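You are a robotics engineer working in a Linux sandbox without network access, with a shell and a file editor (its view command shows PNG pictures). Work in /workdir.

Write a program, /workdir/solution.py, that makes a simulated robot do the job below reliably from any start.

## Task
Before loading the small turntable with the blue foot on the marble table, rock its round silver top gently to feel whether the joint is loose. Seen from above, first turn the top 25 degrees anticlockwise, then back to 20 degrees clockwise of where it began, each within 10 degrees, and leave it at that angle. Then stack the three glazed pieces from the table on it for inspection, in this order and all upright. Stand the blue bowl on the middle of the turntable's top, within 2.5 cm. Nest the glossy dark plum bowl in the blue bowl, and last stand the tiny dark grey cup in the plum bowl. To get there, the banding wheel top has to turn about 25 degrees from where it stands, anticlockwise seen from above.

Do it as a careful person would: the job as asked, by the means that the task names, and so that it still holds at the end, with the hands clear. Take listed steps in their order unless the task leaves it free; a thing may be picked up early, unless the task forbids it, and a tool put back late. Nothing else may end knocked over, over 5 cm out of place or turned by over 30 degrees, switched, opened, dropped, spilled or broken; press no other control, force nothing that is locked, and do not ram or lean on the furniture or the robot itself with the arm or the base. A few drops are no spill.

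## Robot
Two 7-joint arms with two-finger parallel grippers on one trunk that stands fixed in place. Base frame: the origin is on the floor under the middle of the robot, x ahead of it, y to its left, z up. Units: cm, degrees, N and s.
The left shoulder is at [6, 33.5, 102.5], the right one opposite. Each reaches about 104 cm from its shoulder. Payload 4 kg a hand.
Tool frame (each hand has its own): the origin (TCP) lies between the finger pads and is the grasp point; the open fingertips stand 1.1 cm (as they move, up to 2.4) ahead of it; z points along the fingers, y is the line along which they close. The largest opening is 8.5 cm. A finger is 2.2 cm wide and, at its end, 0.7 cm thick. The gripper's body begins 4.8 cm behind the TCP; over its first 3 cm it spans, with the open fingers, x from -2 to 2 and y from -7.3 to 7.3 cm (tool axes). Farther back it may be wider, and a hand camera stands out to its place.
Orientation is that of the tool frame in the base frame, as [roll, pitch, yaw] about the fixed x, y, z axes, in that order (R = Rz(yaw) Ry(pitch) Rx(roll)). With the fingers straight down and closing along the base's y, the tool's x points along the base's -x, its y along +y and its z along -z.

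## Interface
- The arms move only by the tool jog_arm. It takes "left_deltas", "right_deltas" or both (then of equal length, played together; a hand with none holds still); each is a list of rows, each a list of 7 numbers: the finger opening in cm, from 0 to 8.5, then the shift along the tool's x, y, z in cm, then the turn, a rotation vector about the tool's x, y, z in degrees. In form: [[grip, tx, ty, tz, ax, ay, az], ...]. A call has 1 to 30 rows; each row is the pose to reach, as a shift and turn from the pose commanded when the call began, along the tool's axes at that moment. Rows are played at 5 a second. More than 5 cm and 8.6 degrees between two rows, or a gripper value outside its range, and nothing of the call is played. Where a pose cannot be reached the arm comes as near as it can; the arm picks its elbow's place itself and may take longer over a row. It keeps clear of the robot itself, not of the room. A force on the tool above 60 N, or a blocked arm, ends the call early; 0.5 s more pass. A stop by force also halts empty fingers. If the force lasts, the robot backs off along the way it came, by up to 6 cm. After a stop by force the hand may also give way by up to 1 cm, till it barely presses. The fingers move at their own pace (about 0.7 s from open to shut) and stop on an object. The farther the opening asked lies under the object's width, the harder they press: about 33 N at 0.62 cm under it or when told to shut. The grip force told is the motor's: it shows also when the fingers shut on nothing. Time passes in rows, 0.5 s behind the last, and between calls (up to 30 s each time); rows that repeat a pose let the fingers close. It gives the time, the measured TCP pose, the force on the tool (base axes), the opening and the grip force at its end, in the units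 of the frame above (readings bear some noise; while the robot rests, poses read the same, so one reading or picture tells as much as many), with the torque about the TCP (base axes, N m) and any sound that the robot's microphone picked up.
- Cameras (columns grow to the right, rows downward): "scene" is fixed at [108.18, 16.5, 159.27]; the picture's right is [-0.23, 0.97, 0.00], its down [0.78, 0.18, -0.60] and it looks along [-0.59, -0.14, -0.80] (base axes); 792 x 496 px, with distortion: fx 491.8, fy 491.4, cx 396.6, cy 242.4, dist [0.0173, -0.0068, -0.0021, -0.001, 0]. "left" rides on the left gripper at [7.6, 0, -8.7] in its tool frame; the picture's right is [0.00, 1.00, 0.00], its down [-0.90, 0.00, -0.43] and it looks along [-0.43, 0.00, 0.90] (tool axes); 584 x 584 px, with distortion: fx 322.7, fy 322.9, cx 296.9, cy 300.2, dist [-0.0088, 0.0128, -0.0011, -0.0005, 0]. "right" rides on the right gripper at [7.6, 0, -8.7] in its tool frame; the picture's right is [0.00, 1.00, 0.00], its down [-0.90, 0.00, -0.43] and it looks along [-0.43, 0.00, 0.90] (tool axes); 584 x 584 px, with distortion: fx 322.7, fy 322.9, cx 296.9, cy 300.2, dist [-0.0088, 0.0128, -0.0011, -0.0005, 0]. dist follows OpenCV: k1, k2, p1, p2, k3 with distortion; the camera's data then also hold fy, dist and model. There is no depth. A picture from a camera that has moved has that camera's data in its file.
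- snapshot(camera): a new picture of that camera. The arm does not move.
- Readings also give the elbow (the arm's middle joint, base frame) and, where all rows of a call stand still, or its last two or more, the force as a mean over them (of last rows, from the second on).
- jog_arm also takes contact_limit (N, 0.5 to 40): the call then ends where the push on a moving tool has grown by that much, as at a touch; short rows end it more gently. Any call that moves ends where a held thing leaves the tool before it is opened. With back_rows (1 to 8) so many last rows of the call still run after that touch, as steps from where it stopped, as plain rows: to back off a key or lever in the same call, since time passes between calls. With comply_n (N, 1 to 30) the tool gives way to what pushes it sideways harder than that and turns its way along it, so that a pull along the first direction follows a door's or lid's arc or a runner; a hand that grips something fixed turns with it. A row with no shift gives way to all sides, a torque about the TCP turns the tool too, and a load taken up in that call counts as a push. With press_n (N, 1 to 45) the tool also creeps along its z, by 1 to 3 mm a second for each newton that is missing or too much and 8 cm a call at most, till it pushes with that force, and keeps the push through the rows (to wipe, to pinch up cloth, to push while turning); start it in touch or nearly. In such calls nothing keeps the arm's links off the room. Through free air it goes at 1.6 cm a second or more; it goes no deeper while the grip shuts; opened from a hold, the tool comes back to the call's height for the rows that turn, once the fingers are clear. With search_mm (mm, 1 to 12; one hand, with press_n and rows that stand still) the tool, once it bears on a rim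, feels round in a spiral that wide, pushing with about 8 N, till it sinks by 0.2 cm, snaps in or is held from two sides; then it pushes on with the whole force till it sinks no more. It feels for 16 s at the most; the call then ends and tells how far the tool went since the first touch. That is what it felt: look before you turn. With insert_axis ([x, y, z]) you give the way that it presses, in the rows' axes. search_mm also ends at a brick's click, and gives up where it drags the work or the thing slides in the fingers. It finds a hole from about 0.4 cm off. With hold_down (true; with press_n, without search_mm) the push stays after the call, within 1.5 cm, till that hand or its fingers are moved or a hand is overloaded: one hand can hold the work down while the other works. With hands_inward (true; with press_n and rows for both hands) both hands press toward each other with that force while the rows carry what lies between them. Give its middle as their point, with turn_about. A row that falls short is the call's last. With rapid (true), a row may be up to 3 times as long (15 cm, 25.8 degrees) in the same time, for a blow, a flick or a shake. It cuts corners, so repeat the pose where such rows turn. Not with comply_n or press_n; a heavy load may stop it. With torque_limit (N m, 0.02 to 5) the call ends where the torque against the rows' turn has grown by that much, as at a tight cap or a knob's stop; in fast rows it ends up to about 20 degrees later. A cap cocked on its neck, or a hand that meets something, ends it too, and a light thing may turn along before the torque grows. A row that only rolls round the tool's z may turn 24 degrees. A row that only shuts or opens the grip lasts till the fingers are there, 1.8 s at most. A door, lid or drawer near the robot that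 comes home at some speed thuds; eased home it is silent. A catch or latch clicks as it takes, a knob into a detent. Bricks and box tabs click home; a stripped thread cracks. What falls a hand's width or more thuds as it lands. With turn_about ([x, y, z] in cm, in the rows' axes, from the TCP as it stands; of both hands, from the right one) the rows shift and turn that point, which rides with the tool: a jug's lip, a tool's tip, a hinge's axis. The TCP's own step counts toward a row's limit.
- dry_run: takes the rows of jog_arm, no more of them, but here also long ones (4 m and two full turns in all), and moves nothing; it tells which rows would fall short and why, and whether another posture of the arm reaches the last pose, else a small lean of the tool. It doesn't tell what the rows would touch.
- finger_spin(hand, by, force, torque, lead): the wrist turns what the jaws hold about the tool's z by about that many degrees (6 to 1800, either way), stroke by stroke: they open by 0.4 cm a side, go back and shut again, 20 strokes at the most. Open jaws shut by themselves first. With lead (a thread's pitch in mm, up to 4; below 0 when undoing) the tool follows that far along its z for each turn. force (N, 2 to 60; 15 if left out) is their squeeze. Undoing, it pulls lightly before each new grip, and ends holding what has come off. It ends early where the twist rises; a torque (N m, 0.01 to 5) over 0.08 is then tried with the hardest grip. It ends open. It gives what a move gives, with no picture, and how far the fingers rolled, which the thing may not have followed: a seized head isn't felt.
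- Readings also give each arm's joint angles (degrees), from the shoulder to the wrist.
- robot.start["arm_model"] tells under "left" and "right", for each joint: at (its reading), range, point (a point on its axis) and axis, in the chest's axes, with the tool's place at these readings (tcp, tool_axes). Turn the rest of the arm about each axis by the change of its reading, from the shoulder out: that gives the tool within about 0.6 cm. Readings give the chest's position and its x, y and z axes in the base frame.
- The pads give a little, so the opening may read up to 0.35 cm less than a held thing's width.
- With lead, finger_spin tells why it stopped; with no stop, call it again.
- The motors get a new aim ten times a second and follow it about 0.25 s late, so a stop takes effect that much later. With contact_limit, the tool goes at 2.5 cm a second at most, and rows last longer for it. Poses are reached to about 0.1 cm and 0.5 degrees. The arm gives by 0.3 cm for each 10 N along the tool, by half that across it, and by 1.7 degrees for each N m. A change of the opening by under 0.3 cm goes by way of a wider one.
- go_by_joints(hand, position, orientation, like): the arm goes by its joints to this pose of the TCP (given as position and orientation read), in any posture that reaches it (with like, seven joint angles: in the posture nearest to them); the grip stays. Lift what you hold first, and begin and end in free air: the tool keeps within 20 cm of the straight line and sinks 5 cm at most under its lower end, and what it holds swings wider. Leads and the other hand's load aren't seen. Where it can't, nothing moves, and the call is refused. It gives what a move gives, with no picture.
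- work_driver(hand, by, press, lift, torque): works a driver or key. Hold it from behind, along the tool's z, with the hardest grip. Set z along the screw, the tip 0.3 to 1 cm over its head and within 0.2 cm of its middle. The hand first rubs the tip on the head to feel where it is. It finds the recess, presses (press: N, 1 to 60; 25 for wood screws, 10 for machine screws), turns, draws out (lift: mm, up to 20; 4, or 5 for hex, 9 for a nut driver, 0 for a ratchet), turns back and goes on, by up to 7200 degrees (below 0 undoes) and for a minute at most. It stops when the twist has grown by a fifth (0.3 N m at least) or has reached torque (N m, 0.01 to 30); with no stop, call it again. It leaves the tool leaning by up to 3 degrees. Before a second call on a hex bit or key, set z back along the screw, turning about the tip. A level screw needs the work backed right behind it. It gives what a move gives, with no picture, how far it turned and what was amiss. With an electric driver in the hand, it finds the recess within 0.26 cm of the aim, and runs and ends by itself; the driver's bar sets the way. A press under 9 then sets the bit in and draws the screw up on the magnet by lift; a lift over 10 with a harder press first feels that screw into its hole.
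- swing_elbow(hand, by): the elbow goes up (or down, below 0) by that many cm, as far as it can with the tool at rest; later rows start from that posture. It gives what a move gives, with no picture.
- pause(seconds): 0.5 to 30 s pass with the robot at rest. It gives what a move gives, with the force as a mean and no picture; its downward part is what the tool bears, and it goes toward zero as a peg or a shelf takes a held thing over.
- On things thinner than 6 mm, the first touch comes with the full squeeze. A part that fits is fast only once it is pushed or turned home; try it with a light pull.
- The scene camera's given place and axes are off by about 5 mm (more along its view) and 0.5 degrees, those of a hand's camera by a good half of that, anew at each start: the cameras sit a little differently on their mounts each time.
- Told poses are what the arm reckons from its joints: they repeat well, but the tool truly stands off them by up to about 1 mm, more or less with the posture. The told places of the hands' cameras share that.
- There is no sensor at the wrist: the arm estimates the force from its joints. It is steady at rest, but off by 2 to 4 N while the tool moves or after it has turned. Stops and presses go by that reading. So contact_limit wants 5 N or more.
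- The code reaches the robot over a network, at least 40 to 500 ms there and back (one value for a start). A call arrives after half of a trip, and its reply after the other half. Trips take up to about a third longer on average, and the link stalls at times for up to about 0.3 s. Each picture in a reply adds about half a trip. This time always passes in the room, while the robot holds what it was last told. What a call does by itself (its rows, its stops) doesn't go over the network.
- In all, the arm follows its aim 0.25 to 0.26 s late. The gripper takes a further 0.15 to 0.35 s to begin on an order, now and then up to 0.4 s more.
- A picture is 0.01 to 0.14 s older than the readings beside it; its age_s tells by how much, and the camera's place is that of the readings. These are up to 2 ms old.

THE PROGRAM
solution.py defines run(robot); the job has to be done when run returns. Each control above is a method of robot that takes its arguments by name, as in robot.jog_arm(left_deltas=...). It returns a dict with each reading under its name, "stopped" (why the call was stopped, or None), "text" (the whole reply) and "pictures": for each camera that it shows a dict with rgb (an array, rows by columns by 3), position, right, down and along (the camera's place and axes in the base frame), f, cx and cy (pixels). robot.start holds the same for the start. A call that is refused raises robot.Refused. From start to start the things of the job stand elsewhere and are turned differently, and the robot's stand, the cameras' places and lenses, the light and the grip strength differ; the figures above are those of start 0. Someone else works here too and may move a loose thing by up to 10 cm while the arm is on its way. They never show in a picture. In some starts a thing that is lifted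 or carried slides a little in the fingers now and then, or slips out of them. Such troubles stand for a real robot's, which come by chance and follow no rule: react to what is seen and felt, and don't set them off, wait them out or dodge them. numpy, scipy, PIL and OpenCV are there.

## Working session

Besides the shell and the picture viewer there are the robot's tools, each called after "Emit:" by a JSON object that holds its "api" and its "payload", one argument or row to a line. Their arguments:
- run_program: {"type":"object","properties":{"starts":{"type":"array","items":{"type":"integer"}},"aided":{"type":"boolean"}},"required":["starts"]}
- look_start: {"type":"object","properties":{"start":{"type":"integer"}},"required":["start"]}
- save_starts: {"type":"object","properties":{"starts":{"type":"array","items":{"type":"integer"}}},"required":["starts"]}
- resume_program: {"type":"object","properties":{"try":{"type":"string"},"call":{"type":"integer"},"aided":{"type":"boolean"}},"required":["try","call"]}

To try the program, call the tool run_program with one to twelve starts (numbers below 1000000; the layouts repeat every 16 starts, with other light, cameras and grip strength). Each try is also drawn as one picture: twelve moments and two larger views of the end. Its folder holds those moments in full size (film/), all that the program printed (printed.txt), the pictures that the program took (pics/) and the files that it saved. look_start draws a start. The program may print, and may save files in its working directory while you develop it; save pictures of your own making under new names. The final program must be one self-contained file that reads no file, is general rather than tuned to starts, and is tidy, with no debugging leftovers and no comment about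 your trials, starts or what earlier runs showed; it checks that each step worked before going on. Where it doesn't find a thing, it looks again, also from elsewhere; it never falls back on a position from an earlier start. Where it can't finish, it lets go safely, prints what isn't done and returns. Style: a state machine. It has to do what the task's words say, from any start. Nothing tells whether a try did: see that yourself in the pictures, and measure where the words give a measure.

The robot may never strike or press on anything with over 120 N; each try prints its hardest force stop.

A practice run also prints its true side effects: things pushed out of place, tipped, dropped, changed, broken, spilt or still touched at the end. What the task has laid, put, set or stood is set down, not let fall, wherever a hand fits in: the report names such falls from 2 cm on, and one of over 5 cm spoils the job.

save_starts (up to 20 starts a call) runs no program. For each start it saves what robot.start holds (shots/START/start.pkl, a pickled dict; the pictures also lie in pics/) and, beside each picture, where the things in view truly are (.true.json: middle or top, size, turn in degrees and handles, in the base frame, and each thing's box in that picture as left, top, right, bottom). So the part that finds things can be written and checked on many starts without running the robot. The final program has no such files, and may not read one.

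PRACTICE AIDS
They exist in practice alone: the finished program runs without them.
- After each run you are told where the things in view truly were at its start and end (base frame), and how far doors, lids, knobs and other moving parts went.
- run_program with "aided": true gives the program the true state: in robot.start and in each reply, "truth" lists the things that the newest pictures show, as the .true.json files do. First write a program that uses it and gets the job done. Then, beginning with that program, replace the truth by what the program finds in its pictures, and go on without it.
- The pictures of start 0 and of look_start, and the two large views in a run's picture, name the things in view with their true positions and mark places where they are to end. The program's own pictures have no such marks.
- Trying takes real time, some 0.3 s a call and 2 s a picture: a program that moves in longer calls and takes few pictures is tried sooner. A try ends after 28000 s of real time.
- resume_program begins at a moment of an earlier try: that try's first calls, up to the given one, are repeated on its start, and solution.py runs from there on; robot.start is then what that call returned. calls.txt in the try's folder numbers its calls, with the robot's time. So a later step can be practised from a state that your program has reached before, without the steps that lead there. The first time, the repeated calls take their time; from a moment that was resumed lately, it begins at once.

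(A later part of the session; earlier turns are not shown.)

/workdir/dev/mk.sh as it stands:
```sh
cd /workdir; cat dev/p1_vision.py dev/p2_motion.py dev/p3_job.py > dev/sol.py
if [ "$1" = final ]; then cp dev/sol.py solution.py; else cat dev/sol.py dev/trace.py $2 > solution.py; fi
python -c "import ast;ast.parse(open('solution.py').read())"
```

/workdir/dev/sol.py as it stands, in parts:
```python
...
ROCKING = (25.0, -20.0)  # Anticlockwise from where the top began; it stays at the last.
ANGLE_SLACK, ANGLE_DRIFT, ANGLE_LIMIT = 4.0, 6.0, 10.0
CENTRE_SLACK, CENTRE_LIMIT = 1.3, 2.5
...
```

Emit:
{"api": "run_program", "payload": {
  "starts": [2,4,8,15],
  "aided": true
}}

```text
start 2: the program ran to its end; ended at 551 s after 245 calls; force stops 0; side effects: none; picture: runs/027_start2/film.png
truly, at the start (base frame, cm): banding wheel top middle [50.0, 1.0, 81.7], turned to 90.0 degrees (shut 0.0, open 360.0); glazed bowl middle [62.0, -30.2, 79.1], turned -91.0 degrees; banding wheel plate top [50.0, 1.0, 82.4], turned 180.0 degrees; glazed bowl middle [77.2, -11.1, 78.8], turned 137.0 degrees; glazed bowl top [62.0, -30.2, 76.6], turned -91.0 degrees; glazed cup middle [53.9, 40.4, 78.3], turned -14.0 degrees; plum bowl top [77.2, -11.1, 76.6], turned 137.0 degrees; stirring stick middle [72.9, 22.0, 85.3], turned -177.0 degrees; glaze brush middle [72.1, 23.0, 85.4], turned -174.0 degrees; glaze jar lid middle [73.0, 37.0, 84.4], turned -90.0 degrees; calliper leg middle [47.9, -39.7, 76.6], turned to 0.0 degrees (shut 0.0, open 60.0); calliper wing nut middle [40.5, -42.0, 77.4], turned to 0.0 degrees (shut 0.0, open 180.0); banding wheel middle [50.0, 1.0, 78.1], turned 90.0 degrees; brush beaker middle [75.0, 23.0, 80.8], turned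 -180.0 degrees; glaze jar middle [73.0, 37.0, 80.4], turned -90.0 degrees; wooden callipers middle [49.3, -43.8, 76.9], turned -180.0 degrees
truly, at the end (base frame, cm): banding wheel top middle [50.0, 1.0, 81.7], turned to 74.4 degrees (shut 0.0, open 360.0); glazed bowl middle [50.1, 0.9, 85.6], turned -43.0 degrees; banding wheel plate top [50.0, 1.0, 82.4], turned 164.0 degrees; glazed bowl middle [50.1, 0.9, 85.9], turned 179.0 degrees; glazed bowl top [50.1, 0.9, 83.0], turned -43.0 degrees; glazed cup middle [49.9, 0.7, 86.0], turned -44.0 degrees; plum bowl top [50.1, 0.9, 83.6], turned 179.0 degrees; calliper wing nut middle [40.5, -42.0, 77.4], turned to 0.0 degrees (shut 0.0, open 180.0); calliper leg middle [47.9, -39.7, 76.6], turned to 0.0 degrees (shut 0.0, open 60.0); wooden callipers middle [49.3, -43.8, 76.9], turned -180.0 degrees; wine glass middle [67.0, -51.0, 85.7], turned -180.0 degrees; rubber stamp middle [46.0, -60.0, 79.5], turned -90.0 degrees; glaze jar lid middle [73.0, 37.0, 84.4], turned -90.0 degrees; stirring stick middle [72.9, 22.0, 85.3], turned -177.0 degrees; glaze brush middle [72.1, 23.0, 85.4], turned -174.0 degrees; glaze jar middle [73.0, 37.0, 80.4], turned -90.0 degrees
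truly, parts that move: banding wheel top turns from 0 (shut) to 360 (open) degrees: 90 at the start, 0.7 to 140.4 on the way, 74.4 at the end; calliper leg turns from 0 (shut) to 60 (open) degrees: 0 at the start, 0 to 0 on the way, 0 at the end; calliper wing nut turns from 0 (shut) to 180 (open) degrees: 0 at the start, 0 to 0 on the way, 0 at the end
Done: the top was rocked and stands at -18 degrees, with the pieces stacked on it.

start 4: the program ran to its end; ended at 507 s after 235 calls; force stops 0; side effects: none; picture: runs/027_start4/film.png
truly, at the start (base frame, cm): banding wheel top middle [55.0, 6.0, 81.7], turned to 90.0 degrees (shut 0.0, open 360.0); glazed bowl middle [54.4, -24.0, 79.1], turned -92.0 degrees; banding wheel plate top [55.0, 6.0, 82.4], turned 180.0 degrees; glazed bowl middle [76.8, -8.0, 78.8], turned 43.0 degrees; glazed bowl top [54.4, -24.0, 76.6], turned -92.0 degrees; glazed cup middle [51.7, 43.9, 78.3], turned -2.0 degrees; plum bowl top [76.8, -8.0, 76.6], turned 43.0 degrees; banding wheel middle [55.0, 6.0, 78.1], turned 90.0 degrees; stirring stick middle [77.9, 27.0, 85.3], turned -177.0 degrees; glaze brush middle [77.1, 28.0, 85.4], turned -174.0 degrees; glaze jar lid middle [78.0, 42.0, 84.4], turned -90.0 degrees; calliper wing nut middle [45.5, -37.0, 77.4], turned to 0.0 degrees (shut 0.0, open 180.0); calliper leg middle [52.9, -34.7, 76.6], turned to 0.0 degrees (shut 0.0, open 60.0); brush beaker middle [80.0, 28.0, 80.8], turned 180.0 degrees; glaze jar middle [78.0, 42.0, 80.4], turned -90.0 degrees; wooden callipers middle [54.3, -38.8, 76.9], turned 180.0 degrees
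truly, at the end (base frame, cm): banding wheel top middle [55.0, 6.0, 81.7], turned to 68.9 degrees (shut 0.0, open 360.0); glazed bowl middle [55.3, 6.2, 85.6], turned -1.0 degrees; banding wheel plate top [55.0, 6.0, 82.4], turned 159.0 degrees; glazed bowl middle [55.3, 6.4, 85.9], turned 104.0 degrees; glazed bowl top [55.3, 6.2, 83.0], turned -1.0 degrees; glazed cup middle [55.1, 6.2, 86.0], turned -60.0 degrees; plum bowl top [55.3, 6.4, 83.6], turned 104.0 degrees; calliper wing nut middle [45.5, -37.0, 77.4], turned to 0.0 degrees (shut 0.0, open 180.0); calliper leg middle [52.9, -34.7, 76.6], turned to 0.0 degrees (shut 0.0, open 60.0); wooden callipers middle [54.3, -38.8, 76.9], turned 180.0 degrees; rubber stamp middle [51.0, -55.0, 79.5], turned -90.0 degrees; wine glass middle [72.0, -46.0, 85.7], turned 180.0 degrees
truly, parts that move: banding wheel top turns from 0 (shut) to 360 (open) degrees: 90 at the start, 13.3 to 136.1 on the way, 68.9 at the end; calliper wing nut turns from 0 (shut) to 180 (open) degrees: 0 at the start, 0 to 0 on the way, 0 at the end; calliper leg turns from 0 (shut) to 60 (open) degrees: 0 at the start, 0 to 0 on the way, 0 at the end
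Done: the top was rocked and stands at -23 degrees, with the pieces stacked on it.

start 8: the program ran to its end; ended at 565 s after 244 calls; force stops 0; side effects: none; picture: runs/027_start8/film.png
truly, at the start (base frame, cm): banding wheel top middle [60.0, 6.0, 81.7], turned to 90.0 degrees (shut 0.0, open 360.0); glazed bowl middle [65.7, -26.5, 79.1], turned -96.0 degrees; banding wheel plate top [60.0, 6.0, 82.4], turned 180.0 degrees; glazed bowl middle [85.1, -4.4, 78.8], turned -41.0 degrees; glazed bowl top [65.7, -26.5, 76.6], turned -96.0 degrees; glazed cup middle [66.0, 32.1, 78.3], turned -3.0 degrees; plum bowl top [85.1, -4.4, 76.6], turned -41.0 degrees; calliper wing nut middle [50.5, -37.0, 77.4], turned to 0.0 degrees (shut 0.0, open 180.0); calliper leg middle [57.9, -34.7, 76.6], turned to 0.0 degrees (shut 0.0, open 60.0); wooden callipers middle [59.3, -38.8, 76.9], turned 180.0 degrees; banding wheel middle [60.0, 6.0, 78.1], turned 90.0 degrees; stirring stick middle [82.9, 27.0, 85.3], turned -177.0 degrees; wine glass middle [77.0, -46.0, 85.7], turned 180.0 degrees; glaze brush middle [82.1, 28.0, 85.4], turned -174.0 degrees; rubber stamp middle [56.0, -55.0, 79.5], turned -90.0 degrees; lid middle [90.0, -36.0, 104.7], turned -100.0 degrees
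truly, at the end (base frame, cm): banding wheel top middle [60.0, 6.0, 81.7], turned to 72.7 degrees (shut 0.0, open 360.0); glazed bowl middle [60.3, 6.2, 85.6], turned -5.0 degrees; banding wheel plate top [60.0, 6.0, 82.4], turned 163.0 degrees; glazed bowl middle [60.2, 6.1, 85.9], turned -36.0 degrees; glazed bowl top [60.3, 6.2, 83.0], turned -5.0 degrees; glazed cup middle [60.1, 5.9, 86.0], turned -34.0 degrees; plum bowl top [60.2, 6.1, 83.6], turned -36.0 degrees; calliper wing nut middle [50.5, -37.0, 77.4], turned to 0.0 degrees (shut 0.0, open 180.0); calliper leg middle [57.9, -34.7, 76.6], turned to 0.0 degrees (shut 0.0, open 60.0); wooden callipers middle [59.3, -38.8, 76.9], turned 180.0 degrees; rubber stamp middle [56.0, -55.0, 79.5], turned -90.0 degrees; wine glass middle [77.0, -46.0, 85.7], turned 180.0 degrees
truly, parts that move: banding wheel top turns from 0 (shut) to 360 (open) degrees: 90 at the start, 6.7 to 124.2 on the way, 72.7 at the end; calliper wing nut turns from 0 (shut) to 180 (open) degrees: 0 at the start, 0 to 0 on the way, 0 at the end; calliper leg turns from 0 (shut) to 60 (open) degrees: 0 at the start, 0 to 0 on the way, 0 at the end
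Done: the top was rocked and stands at -19 degrees, with the pieces stacked on it.

start 15: the program ran to its end; ended at 587 s after 261 calls; force stops 0; side effects: none; picture: runs/027_start15/film.png
truly, at the start (base frame, cm): banding wheel top middle [55.0, -4.0, 81.7], turned to 90.0 degrees (shut 0.0, open 360.0); glazed bowl middle [56.6, -30.7, 79.1], turned -86.0 degrees; banding wheel plate top [55.0, -4.0, 82.4], turned 180.0 degrees; glazed bowl middle [84.9, -16.5, 78.8], turned 153.0 degrees; glazed bowl top [56.6, -30.7, 76.6], turned -86.0 degrees; glazed cup middle [55.7, 34.1, 78.3], turned 118.0 degrees; plum bowl top [84.9, -16.5, 76.6], turned 153.0 degrees; stirring stick middle [77.9, 17.0, 85.3], turned -177.0 degrees; glaze brush middle [77.1, 18.0, 85.4], turned -174.0 degrees; banding wheel middle [55.0, -4.0, 78.1], turned 90.0 degrees; glaze jar lid middle [78.0, 32.0, 84.4], turned -90.0 degrees; brush beaker middle [80.0, 18.0, 80.8], turned 180.0 degrees; glaze jar middle [78.0, 32.0, 80.4], turned -90.0 degrees; calliper wing nut middle [45.5, -47.0, 77.4], turned to 0.0 degrees (shut 0.0, open 180.0); calliper leg middle [52.9, -44.7, 76.6], turned to 0.0 degrees (shut 0.0, open 60.0)
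truly, at the end (base frame, cm): banding wheel top middle [55.0, -4.0, 81.7], turned to 72.1 degrees (shut 0.0, open 360.0); glazed bowl middle [55.3, -4.0, 85.6], turned -59.0 degrees; banding wheel plate top [55.0, -4.0, 82.4], turned 162.0 degrees; glazed bowl middle [55.3, -3.9, 85.9], turned -135.0 degrees; glazed bowl top [55.3, -4.0, 83.0], turned -59.0 degrees; glazed cup middle [55.4, -4.0, 86.0], turned 80.0 degrees; plum bowl top [55.3, -3.9, 83.6], turned -135.0 degrees; calliper wing nut middle [45.5, -47.0, 77.4], turned to 0.0 degrees (shut 0.0, open 180.0); calliper leg middle [52.9, -44.7, 76.6], turned to 0.0 degrees (shut 0.0, open 60.0); wooden callipers middle [54.3, -48.8, 76.9], turned 180.0 degrees; unfired clay bowl middle [55.0, 62.0, 78.7], turned 180.0 degrees; wine glass middle [72.0, -56.0, 85.7], turned 180.0 degrees; rubber stamp middle [51.0, -65.0, 79.5], turned -90.0 degrees
truly, parts that move: banding wheel top turns from 0 (shut) to 360 (open) degrees: 90 at the start, 5.1 to 136.1 on the way, 72.1 at the end; calliper wing nut turns from 0 (shut) to 180 (open) degrees: 0 at the start, 0 to 0 on the way, 0 at the end; calliper leg turns from 0 (shut) to 60 (open) degrees: 0 at the start, 0 to 0 on the way, 0 at the end; ink pad lid turns from 0 (shut) to 150 (open) degrees: -0 at the start, -0 to -0 on the way, -0 at the end
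Done: the top was rocked and stands at -20 degrees, with the pieces stacked on it.
```

```bash
cd /workdir; python dev/rep2.py 027
```

```text
027_start2 74.4 [0, 0, 0] 0.2/1 1.4/3 0.0/0 ['blue: blue', 'blue:T knock 50.1701795410894', 'TURN_WHEEL plum', 'view2-plum', 'view3-plum', 'TURN_WHEEL plum', 'plum: plum', 'plum:T knock -67.99678977852601', 'TURN_WHEEL cup', 'view2-cup', 'TURN_WHEEL cup', 'cup: cup', 'cup:T knock -120.63706451398478', 'TURN_WHEEL None', 'view2-None', 'view3-None', 'view4-None', 'TURN_WHEEL None']
027_start4 68.9 [0, 0, 0] 0.0/0 1.4/0 0.0/1 ['blue: blue', 'blue:T knock -101.28974969433497', 'TURN_WHEEL plum', 'view2-plum', 'TURN_WHEEL plum', 'plum: plum', 'plum:T knock 27.607145296009335', 'TURN_WHEEL cup', 'TURN_WHEEL cup', 'cup: cup', 'cup:T knock 42.46092293293201', 'TURN_WHEEL None', 'TURN_WHEEL None']
027_start8 72.7 [0, 0, 0] 0.0/1 1.4/3 0.0/0 ['blue 4.0 tip16 T room11.6 risk0.0045', 'blue: blue', 'blue 4.0 tip16 T room11.3 risk0.0038', 'blue:T knock 37.66062506265296', 'TURN_WHEEL plum', 'TURN_WHEEL plum', 'plum: plum', 'moved-plum@PICK', 'plum:T knock 35.518670235872484', 'TURN_WHEEL cup', 'TURN_WHEEL cup', 'cup: cup', 'cup:T knock -69.345394374258', 'TURN_WHEEL None', 'TURN_WHEEL None']
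027_start15 72.1 [0, 0, 0] 0.0/0 1.5/3 0.0/0 ['blue: blue', 'blue:T knock 13.357642483497216', 'TURN_WHEEL plum', 'TURN_WHEEL plum', 'moved-plum@APPR', 'plum: plum', 'plum:T knock -112.07038732982615', 'TURN_WHEEL cup', 'view2-cup', 'view3-cup', 'view4-cup', 'view5-cup', 'TURN_WHEEL cup', 'TURN_WHEEL cup', 'cup: cup', 'cup:T knock 46.13152492240319', 'TURN_WHEEL None', 'view2-None', 'TURN_WHEEL None']
```

```bash
cd /workdir; sed -i 's/^ANGLE_SLACK, ANGLE_DRIFT, ANGLE_LIMIT = 4.0, 6.0, 10.0/ANGLE_SLACK, ANGLE_DRIFT, ANGLE_LIMIT = 4.0, 5.0, 10.0/' dev/p3_job.py; bash dev/mk.sh dev; cat > dev/lint.py <<'EOF'
import ast,re,collections,builtins
src=open('/workdir/dev/sol.py').read(); t=ast.parse(src)
words=collections.Counter(re.findall(r'[A-Za-z_]\w*',src))
names=set()
for n in ast.walk(t):
    if isinstance(n,(ast.FunctionDef,ast.ClassDef)): names.add(n.name)
    if isinstance(n,ast.Name) and isinstance(n.ctx,ast.Store): names.add(n.id)
    if isinstance(n,ast.arg): names.add(n.arg)
    if isinstance(n,ast.alias): names.add(n.asname or n.name)
loads={n.id for n in ast.walk(t) if isinstance(n,ast.Name) and isinstance(n.ctx,ast.Load)}
attrs={n.attr for n in ast.walk(t) if isinstance(n,ast.Attribute)}
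print('unused',sorted(names-loads-attrs)); print('undefined',sorted(loads-names-set(dir(builtins))))
for f in ast.walk(t):
    if isinstance(f,ast.FunctionDef):
        st={n.id for n in ast.walk(f) if isinstance(n,ast.Name) and isinstance(n.ctx,ast.Store)}|{a.arg for a in f.args.args}
        ld={n.id for n in ast.walk(f) if isinstance(n,ast.Name) and isinstance(n.ctx,ast.Load)}
        if st-ld-{'_','self'}: print(f.name,st-ld)
print('long',[i+1 for i,l in enumerate(src.split('\n')) if len(l)>120], len(src.split('\n')))
EOF
python dev/lint.py
```

```text
unused ['_', '__init__', 'approach', 'carry', 'find_piece', 'inspect', 'lift', 'pick_up', 'recover', 'set_down', 'study_fallen_cup', 'turn_wheel']
undefined ['trouble']
long [] 1357
```

Emit:
{"api": "run_program", "payload": {
  "starts": [224,225,227,229,231,232,233,235,236,237,238,239],
  "aided": true
}}

```text
start 224: the program ran to its end; ended at 213 s after 98 calls; force stops 0; side effects: none; picture: runs/028_start224/film.png
truly, at the start (base frame, cm): banding wheel top middle [60.0, 1.0, 81.7], turned to 90.0 degrees (shut 0.0, open 360.0); glazed bowl middle [56.8, -25.0, 79.1], turned -97.0 degrees; banding wheel plate top [60.0, 1.0, 82.4], turned 180.0 degrees; glazed bowl middle [81.7, -9.6, 78.8], turned -121.0 degrees; glazed bowl top [56.8, -25.0, 76.6], turned -97.0 degrees; glazed cup middle [51.1, 31.0, 78.3], turned 139.0 degrees; plum bowl top [81.7, -9.6, 76.6], turned -121.0 degrees; calliper wing nut middle [50.5, -42.0, 77.4], turned to 0.0 degrees (shut 0.0, open 180.0); calliper leg middle [57.9, -39.7, 76.6], turned to 0.0 degrees (shut 0.0, open 60.0); banding wheel middle [60.0, 1.0, 78.1], turned 90.0 degrees; wooden callipers middle [59.3, -43.8, 76.9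], turned 180.0 degrees; stirring stick middle [82.9, 22.0, 85.3], turned -177.0 degrees; glaze brush middle [82.1, 23.0, 85.4], turned -174.0 degrees; brush beaker middle [85.0, 23.0, 80.8], turned 180.0 degrees; glaze jar lid middle [83.0, 37.0, 84.4], turned -90.0 degrees; wine glass middle [77.0, -51.0, 85.7], turned 180.0 degrees
truly, at the end (base frame, cm): banding wheel top middle [60.0, 1.0, 81.7], turned to 68.8 degrees (shut 0.0, open 360.0); glazed bowl middle [60.3, 1.4, 85.6], turned -74.0 degrees; banding wheel plate top [60.0, 1.0, 82.4], turned 159.0 degrees; glazed bowl middle [60.3, 1.5, 85.9], turned -81.0 degrees; glazed bowl top [60.3, 1.4, 83.0], turned -74.0 degrees; glazed cup middle [60.6, 1.6, 86.0], turned 116.0 degrees; plum bowl top [60.3, 1.5, 83.6], turned -81.0 degrees; calliper wing nut middle [50.5, -42.0, 77.4], turned to 0.0 degrees (shut 0.0, open 180.0); calliper leg middle [57.9, -39.7, 76.6], turned to 0.0 degrees (shut 0.0, open 60.0); wooden callipers middle [59.3, -43.8, 76.9], turned 180.0 degrees; rubber stamp middle [56.0, -60.0, 79.5], turned -90.0 degrees
truly, parts that move: banding wheel top turns from 0 (shut) to 360 (open) degrees: 90 at the start, 68.7 to 114.8 on the way, 68.8 at the end; calliper wing nut turns from 0 (shut) to 180 (open) degrees: 0 at the start, 0 to 0 on the way, 0 at the end; calliper leg turns from 0 (shut) to 60 (open) degrees: 0 at the start, 0 to 0 on the way, 0 at the end; ink pad lid turns from 0 (shut) to 150 (open) degrees: -0 at the start, -0 to -0 on the way, -0 at the end
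Done: the top was rocked and stands at -23 degrees, with the pieces stacked on it.

start 225: the program ran to its end; ended at 222 s after 108 calls; force stops 0; side effects: none; picture: runs/028_start225/film.png
truly, at the start (base frame, cm): banding wheel top middle [55.0, 1.0, 81.7], turned to 90.0 degrees (shut 0.0, open 360.0); glazed bowl middle [59.3, -27.8, 79.1], turned 166.0 degrees; banding wheel plate top [55.0, 1.0, 82.4], turned 180.0 degrees; glazed bowl middle [83.7, -14.6, 78.8], turned 72.0 degrees; glazed bowl top [59.3, -27.8, 76.6], turned 166.0 degrees; glazed cup middle [66.3, 38.5, 78.3], turned -79.0 degrees; plum bowl top [83.7, -14.6, 76.6], turned 72.0 degrees; calliper leg middle [52.9, -39.7, 76.6], turned to 0.0 degrees (shut 0.0, open 60.0); banding wheel middle [55.0, 1.0, 78.1], turned 90.0 degrees; calliper wing nut middle [45.5, -42.0, 77.4], turned to 0.0 degrees (shut 0.0, open 180.0); wooden callipers middle [54.3, -43.8, 76.9], turned -180.0 degrees; stirring stick middle [77.9, 22.0, 85.3], turned -177.0 degrees; glaze brush middle [77.1, 23.0, 85.4], turned -174.0 degrees; glaze jar lid middle [78.0, 37.0, 84.4], turned -90.0 degrees; brush beaker middle [80.0, 23.0, 80.8], turned -180.0 degrees; lid middle [85.0, -41.0, 104.7], turned -100.0 degrees
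truly, at the end (base frame, cm): banding wheel top middle [55.0, 1.0, 81.7], turned to 71.4 degrees (shut 0.0, open 360.0); glazed bowl middle [55.2, 1.2, 85.6], turned -165.0 degrees; banding wheel plate top [55.0, 1.0, 82.4], turned 161.0 degrees; glazed bowl middle [55.1, 1.2, 85.9], turned 119.0 degrees; glazed bowl top [55.2, 1.2, 83.0], turned -165.0 degrees; glazed cup middle [55.2, 1.4, 86.0], turned -89.0 degrees; plum bowl top [55.1, 1.2, 83.6], turned 119.0 degrees; calliper wing nut middle [45.5, -42.0, 77.4], turned to 0.0 degrees (shut 0.0, open 180.0); calliper leg middle [52.9, -39.7, 76.6], turned to 0.0 degrees (shut 0.0, open 60.0); wooden callipers middle [54.3, -43.8, 76.9], turned -180.0 degrees; rubber stamp middle [51.0, -60.0, 79.5], turned -90.0 degrees; wine glass middle [72.0, -51.0, 85.7], turned -180.0 degrees
truly, parts that move: banding wheel top turns from 0 (shut) to 360 (open) degrees: 90 at the start, 66.1 to 114.3 on the way, 71.4 at the end; calliper leg turns from 0 (shut) to 60 (open) degrees: 0 at the start, 0 to 0 on the way, 0 at the end; calliper wing nut turns from 0 (shut) to 180 (open) degrees: 0 at the start, 0 to 0 on the way, 0 at the end
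Done: the top was rocked and stands at -20 degrees, with the pieces stacked on it.

start 227: the program ran to its end; ended at 196 s after 107 calls; force stops 0; side effects: none; picture: runs/028_start227/film.png
truly, at the start (base frame, cm): banding wheel top middle [55.0, 6.0, 81.7], turned to 90.0 degrees (shut 0.0, open 360.0); glazed bowl middle [65.0, -23.0, 79.1], turned 180.0 degrees; banding wheel plate top [55.0, 6.0, 82.4], turned 180.0 degrees; glazed bowl middle [74.0, -4.0, 78.8], turned -161.0 degrees; glazed bowl top [65.0, -23.0, 76.6], turned 180.0 degrees; glazed cup middle [69.6, 11.4, 78.3], turned 52.0 degrees; plum bowl top [74.0, -4.0, 76.6], turned -161.0 degrees; calliper leg middle [52.9, -34.7, 76.6], turned to 0.0 degrees (shut 0.0, open 60.0); calliper wing nut middle [45.5, -37.0, 77.4], turned to 0.0 degrees (shut 0.0, open 180.0); wooden callipers middle [54.3, -38.8, 76.9], turned 180.0 degrees; wine glass middle [72.0, -46.0, 85.7], turned 180.0 degrees; banding wheel middle [55.0, 6.0, 78.1], turned 90.0 degrees; lid middle [85.0, -36.0, 104.7], turned -100.0 degrees; rubber stamp middle [51.0, -55.0, 79.5], turned -90.0 degrees; white wine bottle middle [85.0, -36.0, 90.8], turned -100.0 degrees; stirring stick middle [77.9, 27.0, 85.3], turned -177.0 degrees
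truly, at the end (base frame, cm): banding wheel top middle [55.0, 6.0, 81.7], turned to 70.0 degrees (shut 0.0, open 360.0); glazed bowl middle [55.1, 6.0, 85.6], turned -107.0 degrees; banding wheel plate top [55.0, 6.0, 82.4], turned 160.0 degrees; glazed bowl middle [55.1, 5.8, 85.9], turned -144.0 degrees; glazed bowl top [55.1, 6.0, 83.0], turned -107.0 degrees; glazed cup middle [55.0, 5.6, 86.0], turned -67.0 degrees; plum bowl top [55.1, 5.8, 83.6], turned -144.0 degrees; calliper wing nut middle [45.5, -37.0, 77.4], turned to 0.0 degrees (shut 0.0, open 180.0); calliper leg middle [52.9, -34.7, 76.6], turned to 0.0 degrees (shut 0.0, open 60.0); wooden callipers middle [54.3, -38.8, 76.9], turned 180.0 degrees; rubber stamp middle [51.0, -55.0, 79.5], turned -90.0 degrees; wine glass middle [72.0, -46.0, 85.7], turned 180.0 degrees
truly, parts that move: banding wheel top turns from 0 (shut) to 360 (open) degrees: 90 at the start, 69.8 to 115.1 on the way, 70 at the end; calliper leg turns from 0 (shut) to 60 (open) degrees: 0 at the start, 0 to 0 on the way, 0 at the end; calliper wing nut turns from 0 (shut) to 180 (open) degrees: 0 at the start, 0 to 0 on the way, 0 at the end
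Done: the top was rocked and stands at -22 degrees, with the pieces stacked on it.

start 229: the program ran to its end; ended at 205 s after 98 calls; force stops 0; side effects: none; picture: runs/028_start229/film.png
truly, at the start (base frame, cm): banding wheel top middle [55.0, -4.0, 81.7], turned to 90.0 degrees (shut 0.0, open 360.0); glazed bowl middle [65.7, -31.6, 79.1], turned -170.0 degrees; banding wheel plate top [55.0, -4.0, 82.4], turned 180.0 degrees; glazed bowl middle [85.2, -21.9, 78.8], turned 56.0 degrees; glazed bowl top [65.7, -31.6, 76.6], turned -170.0 degrees; glazed cup middle [62.3, 29.5, 78.3], turned -58.0 degrees; plum bowl top [85.2, -21.9, 76.6], turned 56.0 degrees; banding wheel middle [55.0, -4.0, 78.1], turned 90.0 degrees; calliper leg middle [52.9, -44.7, 76.6], turned to 0.0 degrees (shut 0.0, open 60.0); calliper wing nut middle [45.5, -47.0, 77.4], turned to 0.0 degrees (shut 0.0, open 180.0); wooden callipers middle [54.3, -48.8, 76.9], turned 180.0 degrees; stirring stick middle [77.9, 17.0, 85.3], turned -177.0 degrees; glaze brush middle [77.1, 18.0, 85.4], turned -174.0 degrees; lid middle [85.0, -46.0, 104.7], turned -100.0 degrees; wine glass middle [72.0, -56.0, 85.7], turned 180.0 degrees; brush beaker middle [80.0, 18.0, 80.8], turned 180.0 degrees
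truly, at the end (base frame, cm): banding wheel top middle [55.0, -4.0, 81.7], turned to 69.5 degrees (shut 0.0, open 360.0); glazed bowl middle [54.8, -4.1, 85.6], turned -123.0 degrees; banding wheel plate top [55.0, -4.0, 82.4], turned 159.0 degrees; glazed bowl middle [54.6, -4.2, 85.9], turned 93.0 degrees; glazed bowl top [54.8, -4.1, 83.0], turned -123.0 degrees; glazed cup middle [54.6, -4.2, 86.0], turned -87.0 degrees; plum bowl top [54.6, -4.2, 83.6], turned 93.0 degrees; calliper wing nut middle [45.5, -47.0, 77.4], turned to 0.0 degrees (shut 0.0, open 180.0); calliper leg middle [52.9, -44.7, 76.6], turned to 0.0 degrees (shut 0.0, open 60.0); wooden callipers middle [54.3, -48.8, 76.9], turned 180.0 degrees; unfired clay bowl middle [55.0, 62.0, 78.7], turned 180.0 degrees; wine glass middle [72.0, -56.0, 85.7], turned 180.0 degrees; rubber stamp middle [51.0, -65.0, 79.5], turned -90.0 degrees
truly, parts that move: banding wheel top turns from 0 (shut) to 360 (open) degrees: 90 at the start, 69.3 to 114.9 on the way, 69.5 at the end; calliper leg turns from 0 (shut) to 60 (open) degrees: 0 at the start, 0 to 0 on the way, 0 at the end; calliper wing nut turns from 0 (shut) to 180 (open) degrees: 0 at the start, 0 to 0 on the way, 0 at the end
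Done: the top was rocked and stands at -22 degrees, with the pieces stacked on it.

start 231: the program ran to its end; ended at 217 s after 107 calls; force stops 0; side effects: none; picture: runs/028_start231/film.png
truly, at the start (base frame, cm): banding wheel top middle [55.0, 1.0, 81.7], turned to 90.0 degrees (shut 0.0, open 360.0); glazed bowl middle [48.2, -28.0, 79.1], turned -83.0 degrees; banding wheel plate top [55.0, 1.0, 82.4], turned 180.0 degrees; glazed bowl middle [67.9, -16.1, 78.8], turned -5.0 degrees; glazed bowl top [48.2, -28.0, 76.6], turned -83.0 degrees; glazed cup middle [54.2, 31.8, 78.3], turned -112.0 degrees; plum bowl top [67.9, -16.1, 76.6], turned -5.0 degrees; calliper leg middle [52.9, -39.7, 76.6], turned to 0.0 degrees (shut 0.0, open 60.0); calliper wing nut middle [45.5, -42.0, 77.4], turned to 0.0 degrees (shut 0.0, open 180.0); banding wheel middle [55.0, 1.0, 78.1], turned 90.0 degrees; wooden callipers middle [54.3, -43.8, 76.9], turned 180.0 degrees; wine glass middle [72.0, -51.0, 85.7], turned 180.0 degrees; stirring stick middle [77.9, 22.0, 85.3], turned -177.0 degrees; glaze brush middle [77.1, 23.0, 85.4], turned -174.0 degrees; white wine bottle middle [85.0, -41.0, 90.8], turned -100.0 degrees
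truly, at the end (base frame, cm): banding wheel top middle [55.0, 1.0, 81.7], turned to 72.3 degrees (shut 0.0, open 360.0); glazed bowl middle [55.2, 1.0, 85.6], turned -56.0 degrees; banding wheel plate top [55.0, 1.0, 82.4], turned 162.0 degrees; glazed bowl middle [55.0, 0.7, 86.2], turned 35.0 degrees; glazed bowl top [55.2, 1.0, 83.0], turned -56.0 degrees; glazed cup middle [54.8, 0.7, 86.3], turned -147.0 degrees; plum bowl top [54.8, 0.6, 84.0], turned 35.0 degrees; calliper wing nut middle [45.5, -42.0, 77.4], turned to 0.0 degrees (shut 0.0, open 180.0); calliper leg middle [52.9, -39.7, 76.6], turned to 0.0 degrees (shut 0.0, open 60.0); wooden callipers middle [54.3, -43.8, 76.9], turned 180.0 degrees; rubber stamp middle [51.0, -60.0, 79.5], turned -90.0 degrees; wine glass middle [72.0, -51.0, 85.7], turned 180.0 degrees
truly, parts that move: banding wheel top turns from 0 (shut) to 360 (open) degrees: 90 at the start, 70.2 to 115.7 on the way, 72.3 at the end; calliper leg turns from 0 (shut) to 60 (open) degrees: 0 at the start, 0 to 0 on the way, 0 at the end; calliper wing nut turns from 0 (shut) to 180 (open) degrees: 0 at the start, 0 to 0 on the way, 0 at the end
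Done: the top was rocked and stands at -20 degrees, with the pieces stacked on it.

start 232: the program ran to its end; ended at 182 s after 97 calls; force stops 0; side effects: none; picture: runs/028_start232/film.png
truly, at the start (base frame, cm): banding wheel top middle [60.0, 6.0, 81.7], turned to 90.0 degrees (shut 0.0, open 360.0); glazed bowl middle [65.7, -26.5, 79.1], turned -96.0 degrees; banding wheel plate top [60.0, 6.0, 82.4], turned 180.0 degrees; glazed bowl middle [85.1, -4.4, 78.8], turned -41.0 degrees; glazed bowl top [65.7, -26.5, 76.6], turned -96.0 degrees; glazed cup middle [66.0, 32.1, 78.3], turned -3.0 degrees; plum bowl top [85.1, -4.4, 76.6], turned -41.0 degrees; banding wheel middle [60.0, 6.0, 78.1], turned 90.0 degrees; calliper wing nut middle [50.5, -37.0, 77.4], turned to 0.0 degrees (shut 0.0, open 180.0); calliper leg middle [57.9, -34.7, 76.6], turned to 0.0 degrees (shut 0.0, open 60.0)
truly, at the end (base frame, cm): banding wheel top middle [60.0, 6.0, 81.7], turned to 69.8 degrees (shut 0.0, open 360.0); glazed bowl middle [60.1, 5.9, 85.6], turned -40.0 degrees; banding wheel plate top [60.0, 6.0, 82.4], turned 160.0 degrees; glazed bowl middle [60.0, 5.9, 85.9], turned -10.0 degrees; glazed bowl top [60.1, 5.9, 83.0], turned -40.0 degrees; glazed cup middle [60.0, 5.7, 86.0], turned -28.0 degrees; plum bowl top [60.0, 5.9, 83.6], turned -10.0 degrees; calliper wing nut middle [50.5, -37.0, 77.4], turned to 0.0 degrees (shut 0.0, open 180.0); calliper leg middle [57.9, -34.7, 76.6], turned to 0.0 degrees (shut 0.0, open 60.0); wooden callipers middle [59.3, -38.8, 76.9], turned 180.0 degrees; rubber stamp middle [56.0, -55.0, 79.5], turned -90.0 degrees; wine glass middle [77.0, -46.0, 85.7], turned 180.0 degrees
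truly, parts that move: banding wheel top turns from 0 (shut) to 360 (open) degrees: 90 at the start, 69 to 116.2 on the way, 69.8 at the end; calliper wing nut turns from 0 (shut) to 180 (open) degrees: 0 at the start, 0 to 0 on the way, 0 at the end; calliper leg turns from 0 (shut) to 60 (open) degrees: 0 at the start, 0 to 0 on the way, 0 at the end
Done: the top was rocked and stands at -21 degrees, with the pieces stacked on it.

start 233: the program ran to its end; ended at 213 s after 98 calls; force stops 0; side effects: none; picture: runs/028_start233/film.png
truly, at the start (base frame, cm): banding wheel top middle [60.0, 1.0, 81.7], turned to 90.0 degrees (shut 0.0, open 360.0); glazed bowl middle [75.6, -31.7, 79.1], turned -88.0 degrees; banding wheel plate top [60.0, 1.0, 82.4], turned 180.0 degrees; glazed bowl middle [80.0, -8.5, 78.8], turned -42.0 degrees; glazed bowl top [75.6, -31.7, 76.6], turned -88.0 degrees; glazed cup middle [76.0, 12.3, 78.3], turned -156.0 degrees; plum bowl top [80.0, -8.5, 76.6], turned -42.0 degrees; calliper wing nut middle [50.5, -42.0, 77.4], turned to 0.0 degrees (shut 0.0, open 180.0); calliper leg middle [57.9, -39.7, 76.6], turned to 0.0 degrees (shut 0.0, open 60.0); wooden callipers middle [59.3, -43.8, 76.9], turned 180.0 degrees; banding wheel middle [60.0, 1.0, 78.1], turned 90.0 degrees; stirring stick middle [82.9, 22.0, 85.3], turned -177.0 degrees; glaze brush middle [82.1, 23.0, 85.4], turned -174.0 degrees; glaze jar lid middle [83.0, 37.0, 84.4], turned -90.0 degrees; wine glass middle [77.0, -51.0, 85.7], turned 180.0 degrees; brush beaker middle [85.0, 23.0, 80.8], turned 180.0 degrees
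truly, at the end (base frame, cm): banding wheel top middle [60.0, 1.0, 81.7], turned to 71.5 degrees (shut 0.0, open 360.0); glazed bowl middle [60.1, 1.0, 85.6], turned -7.0 degrees; banding wheel plate top [60.0, 1.0, 82.4], turned 161.0 degrees; glazed bowl middle [59.9, 0.9, 85.9], turned -7.0 degrees; glazed bowl top [60.1, 1.0, 83.0], turned -7.0 degrees; glazed cup middle [59.7, 0.8, 86.0], turned 134.0 degrees; plum bowl top [59.9, 0.9, 83.6], turned -7.0 degrees; calliper wing nut middle [50.5, -42.0, 77.4], turned to 0.0 degrees (shut 0.0, open 180.0); calliper leg middle [57.9, -39.7, 76.6], turned to 0.0 degrees (shut 0.0, open 60.0); wooden callipers middle [59.3, -43.8, 76.9], turned 180.0 degrees; rubber stamp middle [56.0, -60.0, 79.5], turned -90.0 degrees
truly, parts that move: banding wheel top turns from 0 (shut) to 360 (open) degrees: 90 at the start, 70.9 to 114.8 on the way, 71.5 at the end; calliper wing nut turns from 0 (shut) to 180 (open) degrees: 0 at the start, 0 to 0 on the way, 0 at the end; calliper leg turns from 0 (shut) to 60 (open) degrees: 0 at the start, 0 to 0 on the way, 0 at the end
Done: the top was rocked and stands at -20 degrees, with the pieces stacked on it.

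start 235: the program ran to its end; ended at 270 s after 132 calls; force stops 0; side effects: none; picture: runs/028_start235/film.png
truly, at the start (base frame, cm): banding wheel top middle [55.0, 1.0, 81.7], turned to 90.0 degrees (shut 0.0, open 360.0); glazed bowl middle [51.7, -27.9, 79.1], turned -172.0 degrees; banding wheel plate top [55.0, 1.0, 82.4], turned 180.0 degrees; glazed bowl middle [79.5, -16.0, 78.8], turned 156.0 degrees; glazed bowl top [51.7, -27.9, 76.6], turned -172.0 degrees; glazed cup middle [67.0, 4.2, 78.3], turned -83.0 degrees; plum bowl top [79.5, -16.0, 76.6], turned 156.0 degrees; calliper leg middle [52.9, -39.7, 76.6], turned to 0.0 degrees (shut 0.0, open 60.0); banding wheel middle [55.0, 1.0, 78.1], turned 90.0 degrees; calliper wing nut middle [45.5, -42.0, 77.4], turned to 0.0 degrees (shut 0.0, open 180.0); wooden callipers middle [54.3, -43.8, 76.9], turned 180.0 degrees; lid middle [85.0, -41.0, 104.7], turned -100.0 degrees; wine glass middle [72.0, -51.0, 85.7], turned 180.0 degrees; stirring stick middle [77.9, 22.0, 85.3], turned -177.0 degrees; glaze brush middle [77.1, 23.0, 85.4], turned -174.0 degrees; white wine bottle middle [85.0, -41.0, 90.8], turned -100.0 degrees
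truly, at the end (base frame, cm): banding wheel top middle [55.0, 1.0, 81.7], turned to 71.4 degrees (shut 0.0, open 360.0); glazed bowl middle [55.2, 1.1, 85.6], turned -141.0 degrees; banding wheel plate top [55.0, 1.0, 82.4], turned 161.0 degrees; glazed bowl middle [55.2, 1.1, 85.9], turned -150.0 degrees; glazed bowl top [55.2, 1.1, 83.0], turned -141.0 degrees; glazed cup middle [54.8, 0.9, 86.0], turned -83.0 degrees; plum bowl top [55.2, 1.1, 83.6], turned -150.0 degrees; calliper wing nut middle [45.5, -42.0, 77.4], turned to 0.0 degrees (shut 0.0, open 180.0); calliper leg middle [52.9, -39.7, 76.6], turned to 0.0 degrees (shut 0.0, open 60.0); wooden callipers middle [54.3, -43.8, 76.9], turned 180.0 degrees; rubber stamp middle [51.0, -60.0, 79.5], turned -90.0 degrees; wine glass middle [72.0, -51.0, 85.7], turned 180.0 degrees
truly, parts that move: banding wheel top turns from 0 (shut) to 360 (open) degrees: 90 at the start, 69.6 to 114.9 on the way, 71.4 at the end; calliper leg turns from 0 (shut) to 60 (open) degrees: 0 at the start, 0 to 0 on the way, 0 at the end; calliper wing nut turns from 0 (shut) to 180 (open) degrees: 0 at the start, 0 to 0 on the way, 0 at the end; ink pad lid turns from 0 (shut) to 150 (open) degrees: -0 at the start, -0 to -0 on the way, -0 at the end
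Done: the top was rocked and stands at -21 degrees, with the pieces stacked on it.

start 236: the program ran to its end; ended at 273 s after 137 calls; force stops 0; side effects: none; picture: runs/028_start236/film.png
truly, at the start (base frame, cm): banding wheel top middle [55.0, -4.0, 81.7], turned to 90.0 degrees (shut 0.0, open 360.0); glazed bowl middle [74.0, -32.2, 79.1], turned -8.0 degrees; banding wheel plate top [55.0, -4.0, 82.4], turned 180.0 degrees; glazed bowl middle [76.6, -12.7, 78.8], turned -137.0 degrees; glazed bowl top [74.0, -32.2, 76.6], turned -8.0 degrees; glazed cup middle [61.6, 34.3, 78.3], turned 85.0 degrees; plum bowl top [76.6, -12.7, 76.6], turned -137.0 degrees; banding wheel middle [55.0, -4.0, 78.1], turned 90.0 degrees; calliper leg middle [52.9, -44.7, 76.6], turned to 0.0 degrees (shut 0.0, open 60.0); calliper wing nut middle [45.5, -47.0, 77.4], turned to 0.0 degrees (shut 0.0, open 180.0); wooden callipers middle [54.3, -48.8, 76.9], turned 180.0 degrees; stirring stick middle [77.9, 17.0, 85.3], turned -177.0 degrees; glaze brush middle [77.1, 18.0, 85.4], turned -174.0 degrees; lid middle [85.0, -46.0, 104.7], turned -100.0 degrees
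truly, at the end (base frame, cm): banding wheel top middle [55.0, -4.0, 81.7], turned to 70.6 degrees (shut 0.0, open 360.0); glazed bowl middle [55.1, -4.1, 85.6], turned 45.0 degrees; banding wheel plate top [55.0, -4.0, 82.4], turned 161.0 degrees; glazed bowl middle [54.9, -4.3, 86.1], turned -120.0 degrees; glazed bowl top [55.1, -4.1, 83.0], turned 45.0 degrees; glazed cup middle [54.7, -4.3, 86.2], turned 44.0 degrees; plum bowl top [54.8, -4.4, 83.9], turned -120.0 degrees; calliper wing nut middle [45.5, -47.0, 77.4], turned to 0.0 degrees (shut 0.0, open 180.0); calliper leg middle [52.9, -44.7, 76.6], turned to 0.0 degrees (shut 0.0, open 60.0); wooden callipers middle [54.3, -48.8, 76.9], turned 180.0 degrees; unfired clay bowl middle [55.0, 62.0, 78.7], turned 180.0 degrees; wine glass middle [72.0, -56.0, 85.7], turned 180.0 degrees; rubber stamp middle [51.0, -65.0, 79.5], turned -90.0 degrees
truly, parts that move: banding wheel top turns from 0 (shut) to 360 (open) degrees: 90 at the start, 69.8 to 115.4 on the way, 70.6 at the end; calliper leg turns from 0 (shut) to 60 (open) degrees: 0 at the start, 0 to 0 on the way, 0 at the end; calliper wing nut turns from 0 (shut) to 180 (open) degrees: 0 at the start, 0 to 0 on the way, 0 at the end
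Done: the top was rocked and stands at -21 degrees, with the pieces stacked on it.

start 237: the program ran to its end; ended at 210 s after 96 calls; force stops 0; side effects: none; picture: runs/028_start237/film.png
truly, at the start (base frame, cm): banding wheel top middle [55.0, -4.0, 81.7], turned to 90.0 degrees (shut 0.0, open 360.0); glazed bowl middle [59.8, -33.7, 79.1], turned 1.0 degrees; banding wheel plate top [55.0, -4.0, 82.4], turned 180.0 degrees; glazed bowl middle [81.5, -17.6, 78.8], turned -165.0 degrees; glazed bowl top [59.8, -33.7, 76.6], turned 1.0 degrees; glazed cup middle [45.6, 13.3, 78.3], turned -118.0 degrees; plum bowl top [81.5, -17.6, 76.6], turned -165.0 degrees; banding wheel middle [55.0, -4.0, 78.1], turned 90.0 degrees; stirring stick middle [77.9, 17.0, 85.3], turned -177.0 degrees; glaze brush middle [77.1, 18.0, 85.4], turned -174.0 degrees; brush beaker middle [80.0, 18.0, 80.8], turned 180.0 degrees; calliper leg middle [52.9, -44.7, 76.6], turned to 0.0 degrees (shut 0.0, open 60.0); glaze jar lid middle [78.0, 32.0, 84.4], turned -90.0 degrees; calliper wing nut middle [45.5, -47.0, 77.4], turned to 0.0 degrees (shut 0.0, open 180.0); glaze jar middle [78.0, 32.0, 80.4], turned -90.0 degrees; wooden callipers middle [54.3, -48.8, 76.9], turned 180.0 degrees
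truly, at the end (base frame, cm): banding wheel top middle [55.0, -4.0, 81.7], turned to 69.3 degrees (shut 0.0, open 360.0); glazed bowl middle [55.1, -3.9, 85.6], turned 48.0 degrees; banding wheel plate top [55.0, -4.0, 82.4], turned 159.0 degrees; glazed bowl middle [55.1, -3.8, 85.9], turned -117.0 degrees; glazed bowl top [55.1, -3.9, 83.0], turned 48.0 degrees; glazed cup middle [55.3, -2.8, 86.0], turned -128.0 degrees; plum bowl top [55.1, -3.8, 83.7], turned -117.0 degrees; calliper wing nut middle [45.5, -47.0, 77.4], turned to 0.0 degrees (shut 0.0, open 180.0); calliper leg middle [52.9, -44.7, 76.6], turned to 0.0 degrees (shut 0.0, open 60.0); wooden callipers middle [54.3, -48.8, 76.9], turned 180.0 degrees; unfired clay bowl middle [55.0, 62.0, 78.7], turned 180.0 degrees; wine glass middle [72.0, -56.0, 85.7], turned 180.0 degrees; rubber stamp middle [51.0, -65.0, 79.5], turned -90.0 degrees
truly, parts that move: banding wheel top turns from 0 (shut) to 360 (open) degrees: 90 at the start, 68.9 to 115.2 on the way, 69.3 at the end; calliper leg turns from 0 (shut) to 60 (open) degrees: 0 at the start, 0 to 0 on the way, 0 at the end; calliper wing nut turns from 0 (shut) to 180 (open) degrees: 0 at the start, 0 to 0 on the way, 0 at the end
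Done: the top was rocked and stands at -23 degrees, with the pieces stacked on it.

start 238: the program ran to its end; ended at 211 s after 99 calls; force stops 0; side effects: none; picture: runs/028_start238/film.png
truly, at the start (base frame, cm): banding wheel top middle [60.0, 1.0, 81.7], turned to 90.0 degrees (shut 0.0, open 360.0); glazed bowl middle [60.2, -24.2, 79.1], turned -170.0 degrees; banding wheel plate top [60.0, 1.0, 82.4], turned 180.0 degrees; glazed bowl middle [90.9, -6.8, 78.8], turned 84.0 degrees; glazed bowl top [60.2, -24.2, 76.6], turned -170.0 degrees; glazed cup middle [64.7, 12.9, 78.3], turned 103.0 degrees; plum bowl top [90.9, -6.8, 76.6], turned 84.0 degrees; banding wheel middle [60.0, 1.0, 78.1], turned 90.0 degrees; stirring stick middle [82.9, 22.0, 85.3], turned -177.0 degrees; glaze brush middle [82.1, 23.0, 85.4], turned -174.0 degrees; brush beaker middle [85.0, 23.0, 80.8], turned 180.0 degrees; glaze jar lid middle [83.0, 37.0, 84.4], turned -90.0 degrees; calliper wing nut middle [50.5, -42.0, 77.4], turned to 0.0 degrees (shut 0.0, open 180.0); glaze jar middle [83.0, 37.0, 80.4], turned -90.0 degrees; calliper leg middle [57.9, -39.7, 76.6], turned to 0.0 degrees (shut 0.0, open 60.0)
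truly, at the end (base frame, cm): banding wheel top middle [60.0, 1.0, 81.7], turned to 73.4 degrees (shut 0.0, open 360.0); glazed bowl middle [60.1, 1.0, 85.6], turned -136.0 degrees; banding wheel plate top [60.0, 1.0, 82.4], turned 163.0 degrees; glazed bowl middle [60.0, 0.9, 85.9], turned 116.0 degrees; glazed bowl top [60.1, 1.0, 83.0], turned -136.0 degrees; glazed cup middle [59.9, 0.8, 86.0], turned 93.0 degrees; plum bowl top [60.0, 0.9, 83.6], turned 116.0 degrees; calliper wing nut middle [50.5, -42.0, 77.4], turned to 0.0 degrees (shut 0.0, open 180.0); calliper leg middle [57.9, -39.7, 76.6], turned to 0.0 degrees (shut 0.0, open 60.0); wooden callipers middle [59.3, -43.8, 76.9], turned 180.0 degrees; rubber stamp middle [56.0, -60.0, 79.5], turned -90.0 degrees
truly, parts that move: banding wheel top turns from 0 (shut) to 360 (open) degrees: 90 at the start, 69.1 to 115.1 on the way, 73.4 at the end; calliper wing nut turns from 0 (shut) to 180 (open) degrees: 0 at the start, 0 to 0 on the way, 0 at the end; calliper leg turns from 0 (shut) to 60 (open) degrees: 0 at the start, 0 to 0 on the way, 0 at the end
Done: the top was rocked and stands at -19 degrees, with the pieces stacked on it.

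start 239: the program ran to its end; ended at 215 s after 106 calls; force stops 0; side effects: none; picture: runs/028_start239/film.png
truly, at the start (base frame, cm): banding wheel top middle [55.0, -4.0, 81.7], turned to 90.0 degrees (shut 0.0, open 360.0); glazed bowl middle [56.6, -30.7, 79.1], turned -86.0 degrees; banding wheel plate top [55.0, -4.0, 82.4], turned 180.0 degrees; glazed bowl middle [84.9, -16.5, 78.8], turned 153.0 degrees; glazed bowl top [56.6, -30.7, 76.6], turned -86.0 degrees; glazed cup middle [55.7, 34.1, 78.3], turned 118.0 degrees; plum bowl top [84.9, -16.5, 76.6], turned 153.0 degrees; stirring stick middle [77.9, 17.0, 85.3], turned -177.0 degrees; glaze brush middle [77.1, 18.0, 85.4], turned -174.0 degrees; banding wheel middle [55.0, -4.0, 78.1], turned 90.0 degrees; glaze jar lid middle [78.0, 32.0, 84.4], turned -90.0 degrees; calliper leg middle [52.9, -44.7, 76.6], turned to 0.0 degrees (shut 0.0, open 60.0); brush beaker middle [80.0, 18.0, 80.8], turned 180.0 degrees; calliper wing nut middle [45.5, -47.0, 77.4], turned to 0.0 degrees (shut 0.0, open 180.0); glaze jar middle [78.0, 32.0, 80.4], turned -90.0 degrees; wooden callipers middle [54.3, -48.8, 76.9], turned 180.0 degrees
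truly, at the end (base frame, cm): banding wheel top middle [55.0, -4.0, 81.7], turned to 70.8 degrees (shut 0.0, open 360.0); glazed bowl middle [55.2, -3.9, 85.6], turned -45.0 degrees; banding wheel plate top [55.0, -4.0, 82.4], turned 161.0 degrees; glazed bowl middle [55.1, -4.1, 85.9], turned -152.0 degrees; glazed bowl top [55.2, -3.9, 83.0], turned -45.0 degrees; glazed cup middle [55.1, -4.3, 86.0], turned 77.0 degrees; plum bowl top [55.1, -4.1, 83.6], turned -152.0 degrees; calliper wing nut middle [45.5, -47.0, 77.4], turned to 0.0 degrees (shut 0.0, open 180.0); calliper leg middle [52.9, -44.7, 76.6], turned to 0.0 degrees (shut 0.0, open 60.0); wooden callipers middle [54.3, -48.8, 76.9], turned 180.0 degrees; unfired clay bowl middle [55.0, 62.0, 78.7], turned 180.0 degrees; wine glass middle [72.0, -56.0, 85.7], turned 180.0 degrees; rubber stamp middle [51.0, -65.0, 79.5], turned -90.0 degrees
truly, parts that move: banding wheel top turns from 0 (shut) to 360 (open) degrees: 90 at the start, 64.9 to 114.5 on the way, 70.8 at the end; calliper leg turns from 0 (shut) to 60 (open) degrees: 0 at the start, 0 to 0 on the way, 0 at the end; calliper wing nut turns from 0 (shut) to 180 (open) degrees: 0 at the start, 0 to 0 on the way, 0 at the end
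Done: the top was rocked and stands at -21 degrees, with the pieces stacked on it.
```

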